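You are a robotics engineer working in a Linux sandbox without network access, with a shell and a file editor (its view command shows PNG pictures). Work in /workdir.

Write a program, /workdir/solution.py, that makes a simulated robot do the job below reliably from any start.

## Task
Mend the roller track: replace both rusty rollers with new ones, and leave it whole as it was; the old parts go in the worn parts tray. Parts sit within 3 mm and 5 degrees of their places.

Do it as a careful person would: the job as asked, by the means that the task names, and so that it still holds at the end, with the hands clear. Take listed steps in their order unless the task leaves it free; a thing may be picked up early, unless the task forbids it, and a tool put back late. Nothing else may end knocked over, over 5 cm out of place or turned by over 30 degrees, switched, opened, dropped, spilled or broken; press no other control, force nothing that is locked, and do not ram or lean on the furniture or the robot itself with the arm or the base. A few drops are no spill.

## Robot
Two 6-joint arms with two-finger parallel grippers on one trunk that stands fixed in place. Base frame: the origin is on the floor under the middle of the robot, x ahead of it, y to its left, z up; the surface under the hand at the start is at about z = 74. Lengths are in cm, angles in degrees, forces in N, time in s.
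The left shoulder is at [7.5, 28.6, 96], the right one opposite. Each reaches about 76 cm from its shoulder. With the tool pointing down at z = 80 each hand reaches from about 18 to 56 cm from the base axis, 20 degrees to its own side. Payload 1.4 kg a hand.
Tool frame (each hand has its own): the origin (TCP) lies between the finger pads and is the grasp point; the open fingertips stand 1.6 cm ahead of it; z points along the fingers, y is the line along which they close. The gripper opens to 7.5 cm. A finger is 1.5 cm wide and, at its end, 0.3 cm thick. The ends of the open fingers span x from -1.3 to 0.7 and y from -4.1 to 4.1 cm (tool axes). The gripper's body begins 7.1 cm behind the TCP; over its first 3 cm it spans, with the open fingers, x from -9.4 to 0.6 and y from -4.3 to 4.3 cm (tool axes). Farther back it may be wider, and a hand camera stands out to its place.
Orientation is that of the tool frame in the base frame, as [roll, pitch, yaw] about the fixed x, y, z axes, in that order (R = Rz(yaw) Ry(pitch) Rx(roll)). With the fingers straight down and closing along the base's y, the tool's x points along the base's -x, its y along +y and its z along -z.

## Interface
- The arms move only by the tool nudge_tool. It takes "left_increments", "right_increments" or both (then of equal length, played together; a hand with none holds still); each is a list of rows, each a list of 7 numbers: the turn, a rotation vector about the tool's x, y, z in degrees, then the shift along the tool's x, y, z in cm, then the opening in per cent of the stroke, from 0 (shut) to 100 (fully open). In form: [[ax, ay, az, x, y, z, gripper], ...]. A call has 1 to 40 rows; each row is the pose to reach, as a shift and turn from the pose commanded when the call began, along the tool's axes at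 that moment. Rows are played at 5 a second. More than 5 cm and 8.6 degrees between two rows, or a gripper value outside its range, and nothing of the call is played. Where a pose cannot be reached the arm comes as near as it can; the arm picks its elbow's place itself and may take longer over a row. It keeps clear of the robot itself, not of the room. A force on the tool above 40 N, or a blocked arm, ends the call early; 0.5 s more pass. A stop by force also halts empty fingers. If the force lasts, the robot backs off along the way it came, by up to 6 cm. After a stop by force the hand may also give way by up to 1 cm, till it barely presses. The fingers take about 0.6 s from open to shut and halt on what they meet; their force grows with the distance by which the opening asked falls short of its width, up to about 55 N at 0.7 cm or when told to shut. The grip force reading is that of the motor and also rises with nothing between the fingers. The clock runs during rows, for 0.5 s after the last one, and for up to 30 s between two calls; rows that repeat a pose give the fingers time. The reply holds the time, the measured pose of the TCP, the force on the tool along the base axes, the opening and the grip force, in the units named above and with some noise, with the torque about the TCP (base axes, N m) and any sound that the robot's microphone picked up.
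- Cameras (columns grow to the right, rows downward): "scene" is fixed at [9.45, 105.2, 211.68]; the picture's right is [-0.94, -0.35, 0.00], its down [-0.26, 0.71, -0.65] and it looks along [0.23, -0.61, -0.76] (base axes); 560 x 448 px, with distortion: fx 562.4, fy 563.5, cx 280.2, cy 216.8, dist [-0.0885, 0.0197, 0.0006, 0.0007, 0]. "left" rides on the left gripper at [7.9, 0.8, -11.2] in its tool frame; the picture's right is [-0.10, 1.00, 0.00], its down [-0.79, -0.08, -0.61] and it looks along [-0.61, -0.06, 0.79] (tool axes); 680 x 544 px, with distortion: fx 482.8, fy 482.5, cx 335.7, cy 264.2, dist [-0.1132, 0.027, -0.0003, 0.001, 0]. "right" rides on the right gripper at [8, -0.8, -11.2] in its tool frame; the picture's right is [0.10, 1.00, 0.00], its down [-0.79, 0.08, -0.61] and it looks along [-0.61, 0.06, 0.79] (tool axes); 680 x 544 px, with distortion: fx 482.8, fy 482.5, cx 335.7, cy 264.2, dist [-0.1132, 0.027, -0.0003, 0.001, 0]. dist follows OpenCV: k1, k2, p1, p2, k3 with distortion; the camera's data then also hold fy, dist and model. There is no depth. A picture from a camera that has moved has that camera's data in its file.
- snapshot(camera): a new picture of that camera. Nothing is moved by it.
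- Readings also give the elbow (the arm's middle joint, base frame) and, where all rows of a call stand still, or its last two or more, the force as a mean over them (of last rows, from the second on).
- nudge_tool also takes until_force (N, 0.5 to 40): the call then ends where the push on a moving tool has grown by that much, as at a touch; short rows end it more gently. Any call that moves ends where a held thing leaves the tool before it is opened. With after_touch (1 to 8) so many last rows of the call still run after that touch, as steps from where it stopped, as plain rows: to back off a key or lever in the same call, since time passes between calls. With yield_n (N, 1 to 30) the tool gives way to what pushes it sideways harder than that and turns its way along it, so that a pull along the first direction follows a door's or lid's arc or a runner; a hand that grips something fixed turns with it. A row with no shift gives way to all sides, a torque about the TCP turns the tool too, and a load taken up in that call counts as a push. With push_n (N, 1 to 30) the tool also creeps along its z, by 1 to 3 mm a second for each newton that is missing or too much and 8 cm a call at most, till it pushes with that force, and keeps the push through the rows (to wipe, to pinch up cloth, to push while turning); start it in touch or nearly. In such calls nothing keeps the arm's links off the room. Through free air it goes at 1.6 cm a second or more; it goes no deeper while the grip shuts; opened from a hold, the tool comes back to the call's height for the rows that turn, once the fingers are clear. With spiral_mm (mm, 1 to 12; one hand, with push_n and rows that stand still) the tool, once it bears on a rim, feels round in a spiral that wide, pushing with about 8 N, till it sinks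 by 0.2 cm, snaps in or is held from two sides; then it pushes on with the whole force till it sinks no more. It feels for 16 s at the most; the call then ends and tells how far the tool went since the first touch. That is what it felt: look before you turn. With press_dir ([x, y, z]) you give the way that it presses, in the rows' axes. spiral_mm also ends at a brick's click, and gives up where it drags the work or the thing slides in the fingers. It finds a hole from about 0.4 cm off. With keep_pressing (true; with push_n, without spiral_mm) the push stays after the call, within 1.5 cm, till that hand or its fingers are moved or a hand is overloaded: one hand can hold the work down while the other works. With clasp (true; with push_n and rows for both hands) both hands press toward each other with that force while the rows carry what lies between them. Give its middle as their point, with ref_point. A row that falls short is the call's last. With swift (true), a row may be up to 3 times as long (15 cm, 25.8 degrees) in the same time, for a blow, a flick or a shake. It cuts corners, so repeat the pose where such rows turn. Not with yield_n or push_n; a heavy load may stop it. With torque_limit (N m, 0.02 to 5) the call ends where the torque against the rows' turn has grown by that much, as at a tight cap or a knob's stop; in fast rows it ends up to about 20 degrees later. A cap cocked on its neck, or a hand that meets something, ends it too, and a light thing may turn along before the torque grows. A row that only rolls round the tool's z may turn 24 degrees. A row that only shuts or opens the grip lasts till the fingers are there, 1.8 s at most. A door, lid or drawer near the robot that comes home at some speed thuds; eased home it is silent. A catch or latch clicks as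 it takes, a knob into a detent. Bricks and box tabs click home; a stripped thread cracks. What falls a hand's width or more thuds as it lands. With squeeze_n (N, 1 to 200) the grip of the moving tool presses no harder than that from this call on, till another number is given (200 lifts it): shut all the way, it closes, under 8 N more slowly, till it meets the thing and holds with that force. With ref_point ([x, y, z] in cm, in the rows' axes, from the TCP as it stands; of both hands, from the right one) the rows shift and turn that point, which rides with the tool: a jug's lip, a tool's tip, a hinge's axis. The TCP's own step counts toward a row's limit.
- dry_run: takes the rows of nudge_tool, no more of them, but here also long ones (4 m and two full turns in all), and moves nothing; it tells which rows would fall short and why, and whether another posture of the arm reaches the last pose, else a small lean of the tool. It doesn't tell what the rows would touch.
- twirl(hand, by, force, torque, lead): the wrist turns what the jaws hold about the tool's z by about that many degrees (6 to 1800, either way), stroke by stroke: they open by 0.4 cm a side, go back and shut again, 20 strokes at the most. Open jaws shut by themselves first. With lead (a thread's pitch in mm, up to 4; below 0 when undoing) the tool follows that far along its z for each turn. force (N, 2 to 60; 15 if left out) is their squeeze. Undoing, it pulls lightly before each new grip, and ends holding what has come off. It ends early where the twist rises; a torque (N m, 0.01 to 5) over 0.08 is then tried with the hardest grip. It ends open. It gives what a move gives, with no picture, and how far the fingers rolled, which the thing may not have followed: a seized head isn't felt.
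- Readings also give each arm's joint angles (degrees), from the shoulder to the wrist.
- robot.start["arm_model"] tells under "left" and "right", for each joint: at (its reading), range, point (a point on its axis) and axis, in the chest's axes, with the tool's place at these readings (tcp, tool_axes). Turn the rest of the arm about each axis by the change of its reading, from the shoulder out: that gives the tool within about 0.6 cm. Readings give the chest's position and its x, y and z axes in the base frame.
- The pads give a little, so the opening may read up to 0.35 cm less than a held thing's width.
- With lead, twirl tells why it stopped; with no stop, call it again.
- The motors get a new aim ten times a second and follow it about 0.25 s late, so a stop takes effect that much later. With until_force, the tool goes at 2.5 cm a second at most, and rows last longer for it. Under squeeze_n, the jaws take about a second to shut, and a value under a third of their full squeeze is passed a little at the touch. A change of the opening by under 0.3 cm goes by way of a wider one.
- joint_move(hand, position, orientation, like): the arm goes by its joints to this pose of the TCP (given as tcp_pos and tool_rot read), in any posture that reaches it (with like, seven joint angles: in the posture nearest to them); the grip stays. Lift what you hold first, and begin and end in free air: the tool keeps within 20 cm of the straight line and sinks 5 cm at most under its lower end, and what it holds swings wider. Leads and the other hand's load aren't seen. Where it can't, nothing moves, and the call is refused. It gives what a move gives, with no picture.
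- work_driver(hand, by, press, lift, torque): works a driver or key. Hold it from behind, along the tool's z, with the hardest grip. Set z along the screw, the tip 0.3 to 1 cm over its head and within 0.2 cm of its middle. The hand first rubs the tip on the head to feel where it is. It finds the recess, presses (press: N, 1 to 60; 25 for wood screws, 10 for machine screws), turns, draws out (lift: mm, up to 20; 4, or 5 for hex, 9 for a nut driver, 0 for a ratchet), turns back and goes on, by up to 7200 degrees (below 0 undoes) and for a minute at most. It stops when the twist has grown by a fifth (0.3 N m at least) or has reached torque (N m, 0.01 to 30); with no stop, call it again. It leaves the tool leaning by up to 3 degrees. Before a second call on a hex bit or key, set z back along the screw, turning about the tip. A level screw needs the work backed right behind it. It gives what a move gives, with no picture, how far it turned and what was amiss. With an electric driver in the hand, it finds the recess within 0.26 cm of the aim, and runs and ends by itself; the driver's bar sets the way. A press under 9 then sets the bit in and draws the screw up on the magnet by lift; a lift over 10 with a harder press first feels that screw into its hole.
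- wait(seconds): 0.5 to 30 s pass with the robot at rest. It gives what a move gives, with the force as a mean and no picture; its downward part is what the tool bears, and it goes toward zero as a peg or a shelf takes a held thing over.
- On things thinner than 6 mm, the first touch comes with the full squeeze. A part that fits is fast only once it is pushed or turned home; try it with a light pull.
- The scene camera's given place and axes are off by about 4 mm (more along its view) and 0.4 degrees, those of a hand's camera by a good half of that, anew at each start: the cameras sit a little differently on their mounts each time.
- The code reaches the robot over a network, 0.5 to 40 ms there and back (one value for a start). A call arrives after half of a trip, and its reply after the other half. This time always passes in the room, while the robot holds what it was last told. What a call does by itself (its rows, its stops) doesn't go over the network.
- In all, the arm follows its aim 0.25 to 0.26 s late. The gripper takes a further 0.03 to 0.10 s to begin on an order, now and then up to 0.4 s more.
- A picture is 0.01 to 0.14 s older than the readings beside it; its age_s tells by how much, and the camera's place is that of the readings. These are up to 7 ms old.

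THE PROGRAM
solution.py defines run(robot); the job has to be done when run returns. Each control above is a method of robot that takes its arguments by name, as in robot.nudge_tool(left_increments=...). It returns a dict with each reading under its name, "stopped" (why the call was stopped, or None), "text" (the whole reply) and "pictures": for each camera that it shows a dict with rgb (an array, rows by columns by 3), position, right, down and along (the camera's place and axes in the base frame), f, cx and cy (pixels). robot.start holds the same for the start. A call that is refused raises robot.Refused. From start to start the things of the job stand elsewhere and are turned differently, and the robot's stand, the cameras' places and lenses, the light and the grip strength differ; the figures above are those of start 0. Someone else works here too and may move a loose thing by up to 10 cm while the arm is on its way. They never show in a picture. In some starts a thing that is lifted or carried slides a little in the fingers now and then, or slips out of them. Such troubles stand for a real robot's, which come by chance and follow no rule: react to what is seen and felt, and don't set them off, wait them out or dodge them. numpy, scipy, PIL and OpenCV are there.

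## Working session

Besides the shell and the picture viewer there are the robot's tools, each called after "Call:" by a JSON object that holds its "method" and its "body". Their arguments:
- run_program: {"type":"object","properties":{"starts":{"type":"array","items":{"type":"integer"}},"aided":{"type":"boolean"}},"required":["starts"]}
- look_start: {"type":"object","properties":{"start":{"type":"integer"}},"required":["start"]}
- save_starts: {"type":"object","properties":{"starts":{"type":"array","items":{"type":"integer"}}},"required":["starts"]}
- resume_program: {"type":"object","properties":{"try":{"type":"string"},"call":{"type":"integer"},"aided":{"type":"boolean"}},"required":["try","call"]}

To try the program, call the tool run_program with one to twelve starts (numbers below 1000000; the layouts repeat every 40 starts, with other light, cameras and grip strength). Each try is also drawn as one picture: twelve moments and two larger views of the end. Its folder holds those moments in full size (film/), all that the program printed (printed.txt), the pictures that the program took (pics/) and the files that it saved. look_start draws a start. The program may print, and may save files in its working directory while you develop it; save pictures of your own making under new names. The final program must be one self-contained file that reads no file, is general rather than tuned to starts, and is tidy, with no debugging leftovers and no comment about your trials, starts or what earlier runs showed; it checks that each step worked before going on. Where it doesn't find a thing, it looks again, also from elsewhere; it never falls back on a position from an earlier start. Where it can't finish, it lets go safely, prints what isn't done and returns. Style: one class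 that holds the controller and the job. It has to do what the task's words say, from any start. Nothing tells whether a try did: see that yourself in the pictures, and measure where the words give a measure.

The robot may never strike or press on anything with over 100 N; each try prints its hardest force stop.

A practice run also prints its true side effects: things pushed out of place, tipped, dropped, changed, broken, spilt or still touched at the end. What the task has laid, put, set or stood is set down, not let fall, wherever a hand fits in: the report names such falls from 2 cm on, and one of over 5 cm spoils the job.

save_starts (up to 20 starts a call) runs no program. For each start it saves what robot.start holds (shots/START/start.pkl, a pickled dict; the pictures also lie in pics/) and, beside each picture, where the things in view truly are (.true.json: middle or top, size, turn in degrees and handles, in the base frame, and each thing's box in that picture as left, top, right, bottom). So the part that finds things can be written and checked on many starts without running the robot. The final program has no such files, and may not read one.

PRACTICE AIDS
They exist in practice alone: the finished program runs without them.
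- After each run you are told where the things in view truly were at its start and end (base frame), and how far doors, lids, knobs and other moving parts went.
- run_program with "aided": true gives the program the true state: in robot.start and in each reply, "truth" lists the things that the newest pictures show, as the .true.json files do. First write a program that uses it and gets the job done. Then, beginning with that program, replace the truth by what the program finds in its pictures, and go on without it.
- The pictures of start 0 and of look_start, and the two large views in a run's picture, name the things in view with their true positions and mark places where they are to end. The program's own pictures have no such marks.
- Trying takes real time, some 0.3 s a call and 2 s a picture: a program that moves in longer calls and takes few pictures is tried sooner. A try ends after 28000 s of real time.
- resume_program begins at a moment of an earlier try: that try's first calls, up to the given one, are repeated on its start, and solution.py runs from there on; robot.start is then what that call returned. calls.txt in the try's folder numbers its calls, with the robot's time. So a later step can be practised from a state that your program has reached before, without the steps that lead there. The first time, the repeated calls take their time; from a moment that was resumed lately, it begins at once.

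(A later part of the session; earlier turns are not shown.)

View /workdir/tmp/m.png

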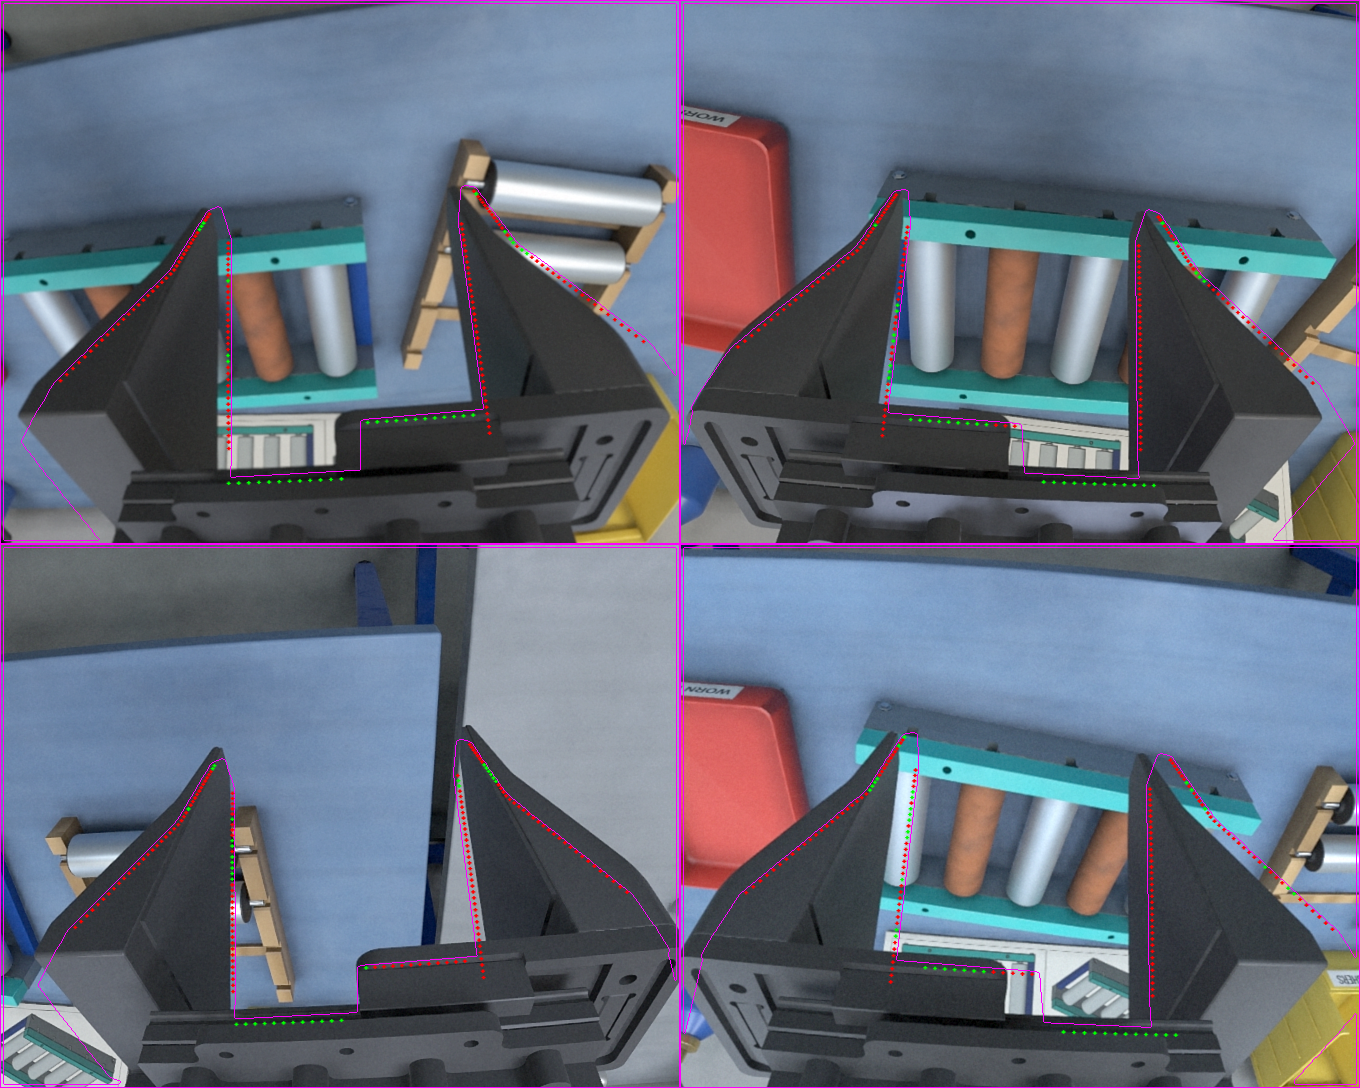

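```bash
cd /workdir; ls; ls dev runs; cat dev/p1_geom.py
```

```text
dev
pics
runs
shots
solution.py
start0
tmp
dev:
calib.py
col.py
common.py
dv.py
e1.py
e2.py
e3.py
kin_part.py
mont.py
p1_geom.py
p2_vis.py
reach.py
reach2.py
t1.py
t2.py
t3.py
t4.py
t5.py
vis.py
xlib.py

runs:
003_start0
004_start10
004_start5
005_start5
from types import SimpleNamespace

import cv2
import numpy as np
from scipy.spatial.transform import Rotation

X, Y, Z = np.eye(3)

# Materials and their rough colours.
BENCH, TEAL, RUST, WOOD, RED, BLUE, BLACK, STEEL, GREY = range(9)
PAINT = np.array([[85, 105, 135], [80, 195, 190], [135, 78, 52], [185, 150, 105], [195, 65, 60],
                  [20, 45, 105], [38, 38, 42], [170, 178, 190], [150, 160, 170]], float)

# Sizes in cm. The track's frame: x along it to the robot's right, y away from the robot, z up.
BENCH_Z = 74.0
SPACING = 6.6
BAR_IN, BAR_OUT, BAR_TOP = 7.82, 9.9, 4.62
RAIL_Y, RAIL_Z = 8.83, 5.8
RAIL_HALF = np.array([16.97, 0.93, 1.18])
PIN_X, PIN_HEIGHT = 9.9, 1.38
RADIUS, BODY, AXLE, AXLE_Z = 2.0, 7.2, 9.1, 3.8

# A finger's outline as the hand camera sees it: tool x, distance out from the pad, tool z.
FINGER = np.array([[-4.3, 0, -3.6], [-0.5, 0, 1.7], [0.72, 0, 1.6], [0.72, 0.25, 1.5], [0.8, 0.6, -1.5],
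                   [0.85, 2.15, -5.1], [0.75, 2.3, -6.1], [0.75, 2.3, -6.4], [-3.0, 2.3, -6.6], [-5.5, 0, -6.6]])


# ---------------------------------------------------------------- poses and kinematics

def unit(v):
    return v / (np.linalg.norm(v, axis=-1, keepdims=True) + 1e-12)


def pose(p=(0, 0, 0), R=None):
    T = np.eye(4)
    T[:3, 3] = p
    if R is not None:
        T[:3, :3] = R
    return T


def turn(axis, degrees):
    return cv2.Rodrigues(np.asarray(axis, float) * np.radians(degrees))[0]


def angles(R):
    """The rotation vector of R in degrees."""
    return np.degrees(Rotation.from_matrix(R).as_rotvec())


def inverse(T):
    return pose(-T[:3, :3].T @ T[:3, 3], T[:3, :3].T)


def apply(T, points):
    return np.asarray(points, float) @ T[:3, :3].T + T[:3, 3]


def shifted(T, by):
    return pose(T[:3, 3] + by, T[:3, :3])


def nudged(T, d):
    """T moved by d: a shift (cm) and a turn (degrees) about its own origin, both in outer axes."""
    return pose(T[:3, 3] + d[:3], turn(d[3:], 1) @ T[:3, :3])


def gap(T, target):
    """The d for which nudged(T, d) is target."""
    return np.r_[target[:3, 3] - T[:3, 3], angles(target[:3, :3] @ T[:3, :3].T)]


def heading(v):
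    return np.degrees(np.arctan2(v[1], v[0]))


def flat(x, y, z, yaw):
    return pose((x, y, z), turn(Z, yaw))


def between(poses, step, swing):
    """The poses of a path after its first, at most step cm and swing degrees apart."""
    out = []
    for a, b in zip(poses, poses[1:]):
        d = gap(a, b)
        n = int(np.ceil(max(np.linalg.norm(d[:3]) / step, np.linalg.norm(d[3:]) / swing, 1)))
        out += [nudged(a, d * k / n) for k in range(1, n + 1)]
    return out


def forward(arm, q):
    """The tool's pose at joint angles q, and its Jacobian per degree."""
    T, points, axes = np.eye(4), [], []
    for point, axis, angle in zip(arm.points, arm.axes, q - arm.at):
        points.append(apply(T, point))
        axes.append(T[:3, :3] @ axis)
        R = turn(axis, angle)
        T = T @ pose(point - R @ point, R)
    T = T @ arm.tool_at
    return T, np.vstack([np.radians(np.cross(axes, T[:3, 3] - points)).T, np.transpose(axes)])


def solve(arm, target, q, margin=1.0):
    """Joint angles near q for a tool pose, and by how much they miss it."""
    weight = np.array([1, 1, 1, 0.3, 0.3, 0.3])
    last = np.inf
    for _ in range(40):
        T, J = forward(arm, q)
        error = gap(T, target) * weight
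        miss = np.linalg.norm(error)
        if miss < 0.003 or abs(last - miss) < 0.002 * miss:
            break
        J, last = J * weight[:, None], miss
        dq = np.linalg.solve(J.T @ J + 3e-4 * np.eye(6), J.T @ error)
        q = np.clip(q + dq / max(1, np.abs(dq).max() / 20), arm.low + margin, arm.high - margin)
    return q, miss


# ---------------------------------------------------------------- solid models

def prism(outline, y0, y1, paint):
    """A convex outline in (x, z), counter-clockwise, drawn out along y."""
    a = np.array([[x, y0, z] for x, z in outline], float)
    b = a + Y * (y1 - y0)
    a1, b1 = np.roll(a, -1, 0), np.roll(b, -1, 0)
    normals = np.vstack([unit(np.cross(Y, a1 - a)), -Y, Y])
    planes = np.c_[normals, (normals * np.vstack([a, a[0], b[0]])).sum(1)]
    edges = np.concatenate([np.stack(ends, 1) for ends in ((a, a1), (b, b1), (a, b))])
    return dict(planes=planes, edges=edges, paint=paint)


def box(x0, x1, y0, y1, z0, z1, paint):
    return prism([(x0, z0), (x1, z0), (x1, z1), (x0, z1)], y0, y1, paint)


def rod(a, b, radius, paint, **extra):
    return dict(ends=np.array([a, b], float), radius=radius, paint=paint, **extra)


def placed(solids, T):
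    out = []
    for solid in solids:
        if 'planes' in solid:
            normals = solid['planes'][:, :3] @ T[:3, :3].T
            planes = np.c_[normals, solid['planes'][:, 3] + normals @ T[:3, 3]]
            out.append(dict(solid, planes=planes, edges=apply(T, solid['edges'])))
        else:
            out.append(dict(solid, ends=apply(T, solid['ends'])))
    return out


def rail_model():
    x, y, z = RAIL_HALF
    holes = [rod((at, 0, z - 0.01), (at, 0, z + 0.01), 0.365, BLACK, rims=[1]) for at in (-PIN_X, PIN_X)]
    return [box(-x, x, -y, y, -z, z, TEAL)] + holes


def roller_model(paint):
    return [rod(-BODY * X, BODY * X, RADIUS, paint), rod(-7.32 * X, 7.32 * X, 1.95, BLACK, mute=True),
            rod(-AXLE * X, AXLE * X, 0.4, STEEL, mute=True)]


def frame_model():
    """The two side bars, each a sill with blocks between its chamfered slots."""
    solids = []
    for y0, y1 in ((-BAR_OUT, -BAR_IN), (BAR_IN, BAR_OUT)):
        solids.append(box(-17, 17, y0, y1, 0, 3.4, GREY))
        for k in range(-3, 3):
            a, b = k * SPACING, (k + 1) * SPACING
            left = [(a + 0.65, BAR_TOP), (a + 0.44, 4.4), (a + 0.44, 3.4)] if k > -3 else [(-17, BAR_TOP), (-17, 3.4)]
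            right = [(b - 0.44, 3.4), (b - 0.44, 4.4), (b - 0.65, BAR_TOP)] if k < 2 else [(17, 3.4), (17, BAR_TOP)]
            solids.append(prism(left + right, y0, y1, GREY))
    return solids


def slot_pose(slot, tip_y=AXLE, tip_z=AXLE_Z, tilt=0.0, aside=0.0):
    """A roller in the track's frame, given by its far tip and by how far its near end is raised."""
    R = turn(X, -tilt) @ turn(Z, -90)
    return pose(np.array([(slot - 2) * SPACING + aside, tip_y, tip_z]) + AXLE * R[:, 0], R)


def grip_pose(along, height, pitch):
    """The tool in the frame of a long part: camera over its +x end, fingers leaning toward -x."""
    return pose((along, 0, height), turn(X, 180) @ turn(Y, -pitch))


def cast(solids, eye, rays):
    """The first solid on each ray: its distance, its paint and the upward part of its normal."""
    rows = np.arange(len(rays))
    distance, paint, up = np.full(len(rays), 1e4), np.full(len(rays), BENCH), np.ones(len(rays))
    for solid in solids:
        if 'planes' in solid:
            normals, offsets = solid['planes'][:, :3], solid['planes'][:, 3]
        else:
            a, b = solid['ends']
            axis = unit(b - a)
            normals, offsets = np.array([-axis, axis]), np.array([-axis @ a, axis @ b])
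        slope = rays @ normals.T + 1e-12
        t = (offsets - normals @ eye) / slope
        entries = np.where(slope < 0, t, -1e4)
        face = entries.argmax(1)
        enter, leave, rise = entries[rows, face], np.where(slope > 0, t, 1e4).min(1), normals[face, 2]
        if 'ends' in solid:
            o = eye - a - axis * ((eye - a) @ axis)
            r = rays - np.outer(rays @ axis, axis)
            rr, ro = (r * r).sum(1) + 1e-12, r @ o
            square = ro ** 2 - rr * (o @ o - solid['radius'] ** 2)
            root = np.sqrt(np.maximum(square, 0))
            t0, t1 = (-ro - root) / rr, np.where(square > 0, (-ro + root) / rr, -1e4)
            rise = np.where(t0 > enter, (o[2] + t0 * r[:, 2]) / solid['radius'], rise)
            enter, leave = np.maximum(enter, t0), np.minimum(leave, t1)
        hit = (enter < leave) & (enter > 0) & (enter < distance)
        distance[hit], paint[hit], up[hit] = enter[hit], solid['paint'], rise[hit]
    return distance, paint, up


def along_lines(lines, step):
    """Evenly spaced points on line segments, as rows of point and direction."""
    rows = [np.zeros((0, 6))]
    for a, b in lines:
        length = np.linalg.norm(b - a)
        if length > 0.6:
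            n = int(np.ceil(length / step)) + (length < 3)
            rows.append(np.c_[a + np.outer((np.arange(n) + 0.5) / n, b - a), np.tile(unit(b - a), (n, 1))])
    return np.vstack(rows)


def outline(solids, eye, step):
    """Points on the solids' edges and silhouettes, as rows of point and direction."""
    rows = []
    for solid in solids:
        if solid.get('mute'):
            continue
        if 'planes' in solid:
            rows.append(along_lines(solid['edges'], step))
            continue
        ends, radius = solid['ends'], solid['radius']
        axis = unit(ends[1] - ends[0])
        o = eye - ends[0] - axis * ((eye - ends[0]) @ axis)
        e1, e2 = unit(o), unit(np.cross(axis, o))
        c = min(radius / np.linalg.norm(o), 1)
        rows.append(along_lines([ends + radius * (c * e1 + s * np.sqrt(1 - c * c) * e2) for s in (-1, 1)], step))
        w = np.linspace(0, 2 * np.pi, max(12, int(12 * radius / step)), endpoint=False)[:, None]
        for end in ends[solid.get('rims', [0, 1])]:
            rows.append(np.c_[end + radius * (np.cos(w) * e1 + np.sin(w) * e2), np.cos(w) * e2 - np.sin(w) * e1])
    return np.vstack(rows)
```

```bash
cd /workdir; cat dev/p2_vis.py; cat dev/dv.py dev/t5.py dev/common.py dev/xlib.py dev/mont.py
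```

```text
# ---------------------------------------------------------------- pictures

def make_view(picture):
    """A picture with its camera, a material label for each pixel and a mask of usable pixels."""
    rgb = picture['rgb'].astype(np.float32)
    log = np.log(cv2.GaussianBlur(rgb, (0, 0), 1.0) + 8)
    red, blue = log[..., 0] - log[..., 1], log[..., 2] - log[..., 1]
    warm = (blue < -0.12) & (blue > -0.52) & (red > 0.07)
    label = np.zeros(red.shape, np.uint8)
    label[(red < -0.42) & (np.abs(blue) < 0.21)] = TEAL
    label[warm] = WOOD
    label[warm & (red > 0.12 - 0.55 * blue)] = RUST
    label[(red > 0.5 - 1.2 * blue) & (red > 0.5)] = RED
    label[(blue > 0.42) & (red < -0.2)] = BLUE
    free = np.zeros_like(label)
    free[4:-4, 4:-4] = 1
    axes = np.array([picture[key] for key in ('right', 'down', 'along')], float).T
    K = np.array([[picture['f'], 0, picture['cx']], [0, picture.get('fy', picture['f']), picture['cy']], [0, 0, 1]])
    return SimpleNamespace(rgb=rgb, red=red, blue=blue, light=log.mean(2), label=label, free=free, K=K,
                           dist=np.array(picture.get('dist', np.zeros(5)), float),
                           T=pose(picture['position'], Rotation.from_matrix(axes).as_matrix()))


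def project(view, points):
    local = apply(inverse(view.T), points)
    x, y = (np.clip(local[..., k] / np.maximum(local[..., 2], 1e-3), -1.3, 1.3) for k in (0, 1))
    k1, k2, p1, p2, k3 = view.dist
    r2 = x * x + y * y
    gain = 1 + r2 * (k1 + r2 * (k2 + r2 * k3))
    bent = np.stack([x * gain + 2 * p1 * x * y + p2 * (r2 + 2 * x * x),
                     y * gain + p1 * (r2 + 2 * y * y) + 2 * p2 * x * y], -1)
    return bent * np.diag(view.K)[:2] + view.K[:2, 2]


def rays_of(view, pixels):
    xy = cv2.undistortPoints(np.asarray(pixels, float).reshape(-1, 1, 2), view.K, view.dist)[:, 0]
    return unit(np.c_[xy, np.ones(len(xy))]) @ view.T[:3, :3].T


def sample(image, pixels):
    ij = np.clip(np.rint(pixels), 0, [image.shape[1] - 1, image.shape[0] - 1]).astype(int)
    return image[ij[..., 1], ij[..., 0]]


def gripper_outline(side, opening):
    """Polygons in the tool's frame that cover the gripper in its camera's picture."""
    half = opening / 2
    fingers = [(FINGER + Y * half) * [1, s, 1] for s in (-1, 1)]
    rack = [[0.74, -half - 2.3, -6.25], [0.74, 3.4 - half, -6.25], [0.74, 3.5 - half, -9], [-1, -half - 2.4, -9]]
    body = [[0.78, -3.85, -7.3], [0.78, 3.45, -7.3], [0.78, 3.7, -9], [0.78, -3.9, -9]]
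    return [np.array(polygon) * [1, -side, 1] for polygon in fingers + [rack, body]]


def in_picture(view, rows):
    """Edge points that fall on usable pixels, with the pixel and the direction across the edge."""
    pixels = project(view, rows[:, :3])
    along = project(view, rows[:, :3] + 0.01 * rows[:, 3:]) - pixels
    keep = (sample(view.free, pixels) > 0) & (np.linalg.norm(along, axis=1) > 0.012)
    return rows[keep, :3], pixels[keep], unit(along[keep])[:, ::-1] * [1, -1]


def expected_edges(view, solids, others, step):
    """The solids' visible edge points, with the paints on their two sides and the change of colour."""
    eye, scene = view.T[:3, 3], solids + others
    points, pixels, across = in_picture(view, outline(solids, eye, step))
    if len(points) == 0:
        return points, across, None, None
    depth = np.linalg.norm(points - eye, axis=1)
    sides = [cast(scene, eye, rays_of(view, pixels + s * across)) for s in (-1.5, 1.5)]
    colours = [PAINT[paint] * np.where(paint == STEEL, 1, 0.5 + 0.5 * np.clip(up, 0, 1))[:, None]
               for _, paint, up in sides]
    change = colours[1] - colours[0]
    keep = ((cast(scene, eye, unit(points - eye))[0] > depth - 0.12) & (np.linalg.norm(change, axis=1) > 22)
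            & (np.minimum(sides[0][0], sides[1][0]) > depth - 1.0))
    return points[keep], across[keep], change[keep], np.c_[sides[0][1], sides[1][1]][keep]


def seen_edges(view, pixels, across, change, paints, reach):
    """For each expected edge point, the offsets (px) and scores of the likeliest edges across it."""
    steps = np.arange(-reach - 4, reach + 5)
    line = pixels[:, None] + steps[None, :, None] * across[:, None]
    profile = sum(cv2.remap(view.rgb, (line + k * (across[:, ::-1] * [1, -1])[:, None]).astype(np.float32), None,
                            cv2.INTER_LINEAR, borderMode=cv2.BORDER_REPLICATE) for k in (-1.5, 0, 1.5)) / 3
    slope = cv2.filter2D(profile, -1, np.array([[-1, -2, 0, 2, 1]], np.float32) / 8)
    size, light = np.linalg.norm(slope, axis=2), profile.mean(2) + 5
    label, free = sample(view.label, line), sample(view.free, line)

    def at(values, k=0):
        return values[:, 4 + k:len(steps) - 4 + k]

    agreement = (at(slope) * unit(change)[:, None]).sum(2) / (at(size) + 1e-6)
    score = np.clip((at(size) - 1.5) / 6, 0, 1) * np.clip(2 * agreement + 0.2, 0, 1)
    score *= (at(size) >= at(size, -1)) & (at(size) > at(size, 1)) & (at(free, -2) & at(free, 2) > 0)
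    if paints is not None:
        for paint, k in zip(paints.T, (-3, 3)):
            wanted = np.where(paint >= BLACK, BENCH, paint)[:, None]
            score *= np.where(at(label, k) == wanted, 1, np.where(wanted == BENCH, 0.15, 0.04))
    bend = np.minimum(at(size, -1) - 2 * at(size) + at(size, 1), -1e-6)
    bloom = 0.47 * (at(light, 3) - at(light, -3)) / (at(light, 3) + at(light, -3))
    offset = steps[4:-4] + 0.5 * (at(size, -1) - at(size, 1)) / bend + bloom
    best = np.argsort(-score, axis=1)[:, :6]
    return np.take_along_axis(offset, best, 1), np.take_along_axis(score, best, 1)


def align(view, edges_at, T, spread, reach):
    """Moves a body's pose T till its edges, given by edges_at(pose, step), lie on the picture's.

    spread says how far off T may be: along (cm) and about (degrees) its own axes.
    """
    def moved(d):
        return T @ nudged(np.eye(4), d)

    prior, d = np.diag(1 / np.square(spread)), np.zeros(6)
    for r in [reach] + [r for r in (22, 12, 6, 4) if r < reach]:
        points, across, change, paints = edges_at(moved(d), 1.0 if r > 12 else 0.55)
        if len(points) < 8:
            return SimpleNamespace(T=T, d=0 * d, support=0.0, count=0, sigma=np.array(spread, float))
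        pixels, local = project(view, points), apply(inverse(moved(d)), points)
        offset, score = seen_edges(view, pixels, across, change, paints, r)
        J = np.stack([((project(view, apply(moved(d + 1e-3 * e), local)) - pixels) * across).sum(1) / 1e-3
                      for e in np.eye(6)], 1)
        move = np.zeros(6)
        for width in np.geomspace(r / 1.6, max(r / 6, 0.6), 8):
            share = score * np.exp(-0.5 * ((offset - (J @ move)[:, None]) / width) ** 2)
            share /= share.sum(1, keepdims=True) + 0.12
            found = share.sum(1)
            target = (share * offset).sum(1) / (found + 1e-9)
            weight = found / (2 * max(width, 0.8)) ** 2
            normal = J.T @ (J * weight[:, None]) + prior
            move = np.linalg.solve(normal, J.T @ (weight * target) - prior @ d)
        d = d + move
    good = (found > 0.5) & (np.abs(target - J @ move) < 1.3)
    view.marks = getattr(view, 'marks', []) + [(pixels, good)]  # DEV
    return SimpleNamespace(T=moved(d), d=d, support=good.mean(), count=int(good.sum()),
                           sigma=np.sqrt(np.diag(np.linalg.inv(normal))))


def fit(view, model, T, spread, reach=30, others=()):
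    """The pose near T at which a solid model matches the picture; others may hide parts of it."""
    return align(view, lambda at, step: expected_edges(view, placed(model, at), list(others), step), T, spread, reach)


def fit_gripper(view, tool, side, opening):
    """The tool's pose from the fingers' dark outline in their own camera's picture."""
    left, right, rack, body = gripper_outline(side, opening)
    lines = [(f[k], f[k + 1])[::s] for f, s in ((left, 1), (right, -1)) for k in (0, 2, 3, 4)]
    lines += [(rack[1], rack[1] + side * 2 * Y), (body[1] + side * 1.5 * Y, body[1] + side * 3.5 * Y)]

    def edges_at(at, step):
        rows = along_lines([apply(at, line) for line in lines], step / 3)
        points, _, across = in_picture(view, rows)
        return points, across, np.full((len(points), 3), -side * 1.0), None

    return align(view, edges_at, tool, [0.25, 0.25, 0.25, 0.2, 0.2, 0.2], 30)


def hide_gripper(view, tool, side, opening):
    mask = np.zeros_like(view.free)
    for polygon in gripper_outline(side, opening):
        ring = along_lines(zip(polygon, np.roll(polygon, -1, 0)), 0.2)[:, :3]
        for points in (polygon, ring):
            cv2.fillPoly(mask, [np.rint(project(view, apply(tool, points))).astype(np.int32)], 1)
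    view.free[cv2.dilate(mask, cv2.getStructuringElement(cv2.MORPH_ELLIPSE, (7, 7))) > 0] = 0


import sys,pickle,glob
exec(open('/workdir/dev/p1_geom.py').read()+open('/workdir/dev/p2_vis.py').read())
import common
from mont import mont
np.set_printoptions(precision=2,suppress=True,linewidth=200)
def tcp(r,h): return pose(r[h+'_tcp_pos'],Rotation.from_euler('xyz',r[h+'_tool_rot'],degrees=True).as_matrix())
def draw(v,marks=None):
    im=(255*(v.rgb/255)**.8).astype(np.uint8)[:,:,::-1].copy()
    cs,_=cv2.findContours(1-v.free,cv2.RETR_LIST,cv2.CHAIN_APPROX_SIMPLE);cv2.drawContours(im,cs,-1,(255,0,255),1)
    for px,good in getattr(v,'marks',[]) if marks is None else marks:
        for p,g in zip(px,good): cv2.circle(im,tuple(int(t) for t in p*16),20,(0,255,0) if g else (0,0,255),-1,cv2.LINE_AA,4)
    return im
from dv import *
D={1:[],-1:[]};ims=[]
for i in range(40):
    s=common.start(i)
    for h,side in(('left',1),('right',-1)):
        v=make_view(s['pictures'][h]);f=fit_gripper(v,tcp(s,h),side,7.5);D[side].append(np.r_[f.d,f.support])
        hide_gripper(v,f.T,side,7.5)
        if i in(0,7):ims.append(draw(v))
for k in D: print(np.mean(D[k],0),np.std(D[k],0),np.min(D[k],0))
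mont(ims,2,1)
import pickle, json, numpy as np
from scipy.spatial.transform import Rotation as Rot
def start(i): return pickle.load(open(f'/workdir/shots/{i}/start.pkl','rb'))
def truth(i):
    th={}
    for c in ['scene','left','right']:
        for t in json.load(open(f'/workdir/shots/{i}/pics/000_{c}.true.json'))['things']:
            if 'centre' in t: th[(t['name'],tuple(t['centre']))]=t
    return list(th.values())
def one(th,name): 
    l=[t for t in th if t['name']==name]
    return l[0] if l else None
def rot(axis,deg):
    return Rot.from_rotvec(np.array(axis,float)*np.radians(deg)).as_matrix()
class Kin:
    def __init__(s,m,chest=(0,0,96)):
        k=[i for i in range(7) if np.linalg.norm(m['axis'][i])>.5]
        s.k=k
        s.at=np.array(m['at'])[k]; s.rng=np.array(m['range'])[k]
        s.pt=np.array(m['point'])[k]+chest; s.ax=np.array(m['axis'])[k]; s.ax/=np.linalg.norm(s.ax,axis=1)[:,None]
        s.tcp=np.array(m['tcp'])+chest; s.R=np.array(m['tool_axes']).T
    def fk(s,q,full=False):
        R=np.eye(3);t=np.zeros(3);P=[];A=[]
        for i in range(6):
            P.append(R@s.pt[i]+t);A.append(R@s.ax[i])
            a=s.ax[i];th=np.radians(q[i]-s.at[i]);K=np.array([[0,-a[2],a[1]],[a[2],0,-a[0]],[-a[1],a[0],0]])
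            r=np.eye(3)+np.sin(th)*K+(1-np.cos(th))*K@K
            t=R@(s.pt[i]-r@s.pt[i])+t;R=R@r
        if full: return R@s.tcp+t,R@s.R,np.array(P),np.array(A)
        return R@s.tcp+t,R@s.R
    def ik(s,p,R,q=None,margin=2,n=60):
        q=s.at.copy() if q is None else q.copy()
        for it in range(n):
            p0,R0,P,A=s.fk(q,True)
            e=np.r_[p-p0,20*Rot.from_matrix(R@R0.T).as_rotvec()]
            if np.linalg.norm(e)<.01:break
            J=np.vstack([np.cross(A,p0-P).T,20*A.T])
            dq=np.degrees(np.linalg.solve(J.T@J+1.0*np.eye(6),J.T@e))
            dq*=min(1,20/np.abs(dq).max())
            q=np.clip(q+dq,s.rng[:,0]+margin,s.rng[:,1]-margin)
        return q,np.linalg.norm(e)
import numpy as np, pickle, cv2
from scipy.spatial.transform import Rotation as Rot
def rot(axis,deg):
    return Rot.from_rotvec(np.array(axis,float)*np.radians(deg)).as_matrix()
def eul(r): return Rot.from_euler('xyz',r,degrees=True).as_matrix()
def down(xdir,pitch=0):
    x=np.array([xdir[0],xdir[1],0.]);x/=np.linalg.norm(x);z=np.array([0,0,-1.])
    return np.c_[x,np.cross(z,x),z]@rot([0,1,0],-pitch)
LOUD=False
class X:
    def __init__(s,robot):
        s.r=robot;s.last=robot.start;s.log=[];s.n=0
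        s.cmd={h:s.pose(h) for h in('left','right')};s.g={'left':100,'right':100}
    def pose(s,h): return np.array(s.last[h+'_tcp_pos'],float),eul(s.last[h+'_tool_rot'])
    def rec(s,r,tag=''):
        s.last={**s.last,**r};s.log.append((tag,r));return r
    def move(s,h,p=None,R=None,g=None,step=2.5,turn=7,hold=1,verbose=False,**kw):
        p0,R0=s.cmd[h];p=p0 if p is None else np.array(p,float);R=R0 if R is None else R
        if g is not None:s.g[h]=g
        d=R0.T@(p-p0);w=np.degrees(Rot.from_matrix(R0.T@R).as_rotvec())
        n=int(max(1,np.ceil(np.linalg.norm(d)/step),np.ceil(np.linalg.norm(w)/turn)));n=min(n,40-hold)
        rows=[[*map(float,w*min(1,k/n)),*map(float,d*min(1,k/n)),s.g[h]] for k in range(1,n+1+hold)]
        r=s.rec(s.r.nudge_tool(**{h+'_increments':rows},**kw),'move')
        s.cmd[h]=(p,R)
        pm,Rm=s.pose(h)
        if verbose or LOUD:print(h,"t",r['t'],'cmd',p.round(2),'err',(pm-p).round(2),'rerr',np.degrees(Rot.from_matrix(Rm@R.T).as_rotvec()).round(1),'F',r[h+'_ft_force'],'T',r[h+'_torque'],'w',r[h+'_grip_width'],r[h+'_finger_force'],r['stopped'],list(r.get('pictures',{})))
        if verbose or r['stopped']:print(r['text'])
        if r['stopped']:s.cmd[h]=(pm,Rm)
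        return r
    def snap(s,c,tag=''):
        r=s.rec(s.r.snapshot(camera=c),'snap '+c+' '+tag);return r
    def save(s):
        pickle.dump([('start',s.r.start)]+s.log,open('log.pkl','wb'))
def track(r):
    f=[t for t in r['truth'] if t['name']=='track frame'][0]
    c=np.array(f['centre']);y=np.radians(f['yaw']);u=np.array([np.cos(y),np.sin(y),0]);n=np.array([-u[1],u[0],0]);c[2]=0
    return c,u,n
Z=np.array([0,0,1.])
import sys,cv2,numpy as np,glob
def mont(files,cols=3,sc=1.0,out='/workdir/tmp/m.png'):
    ims=[]
    for f in files:
        im=cv2.imread(f) if isinstance(f,str) else f
        im=cv2.resize(im,(int(680*sc),int(544*sc)),interpolation=cv2.INTER_AREA)
        if isinstance(f,str):cv2.putText(im,f.split('/')[-1][:-4],(4,16),0,.5,(0,255,255),1)
        ims.append(im)
    while len(ims)%cols:ims.append(ims[0]*0)
    cv2.imwrite(out,np.vstack([np.hstack(ims[i:i+cols]) for i in range(0,len(ims),cols)]))
if __name__=='__main__':
    d=sys.argv[1];cols=int(sys.argv[2]);sc=float(sys.argv[3])
    mont([glob.glob(f'/workdir/runs/{d}*/pics/{int(n):03d}_*.png')[0] for n in sys.argv[4:]],cols,sc)
```

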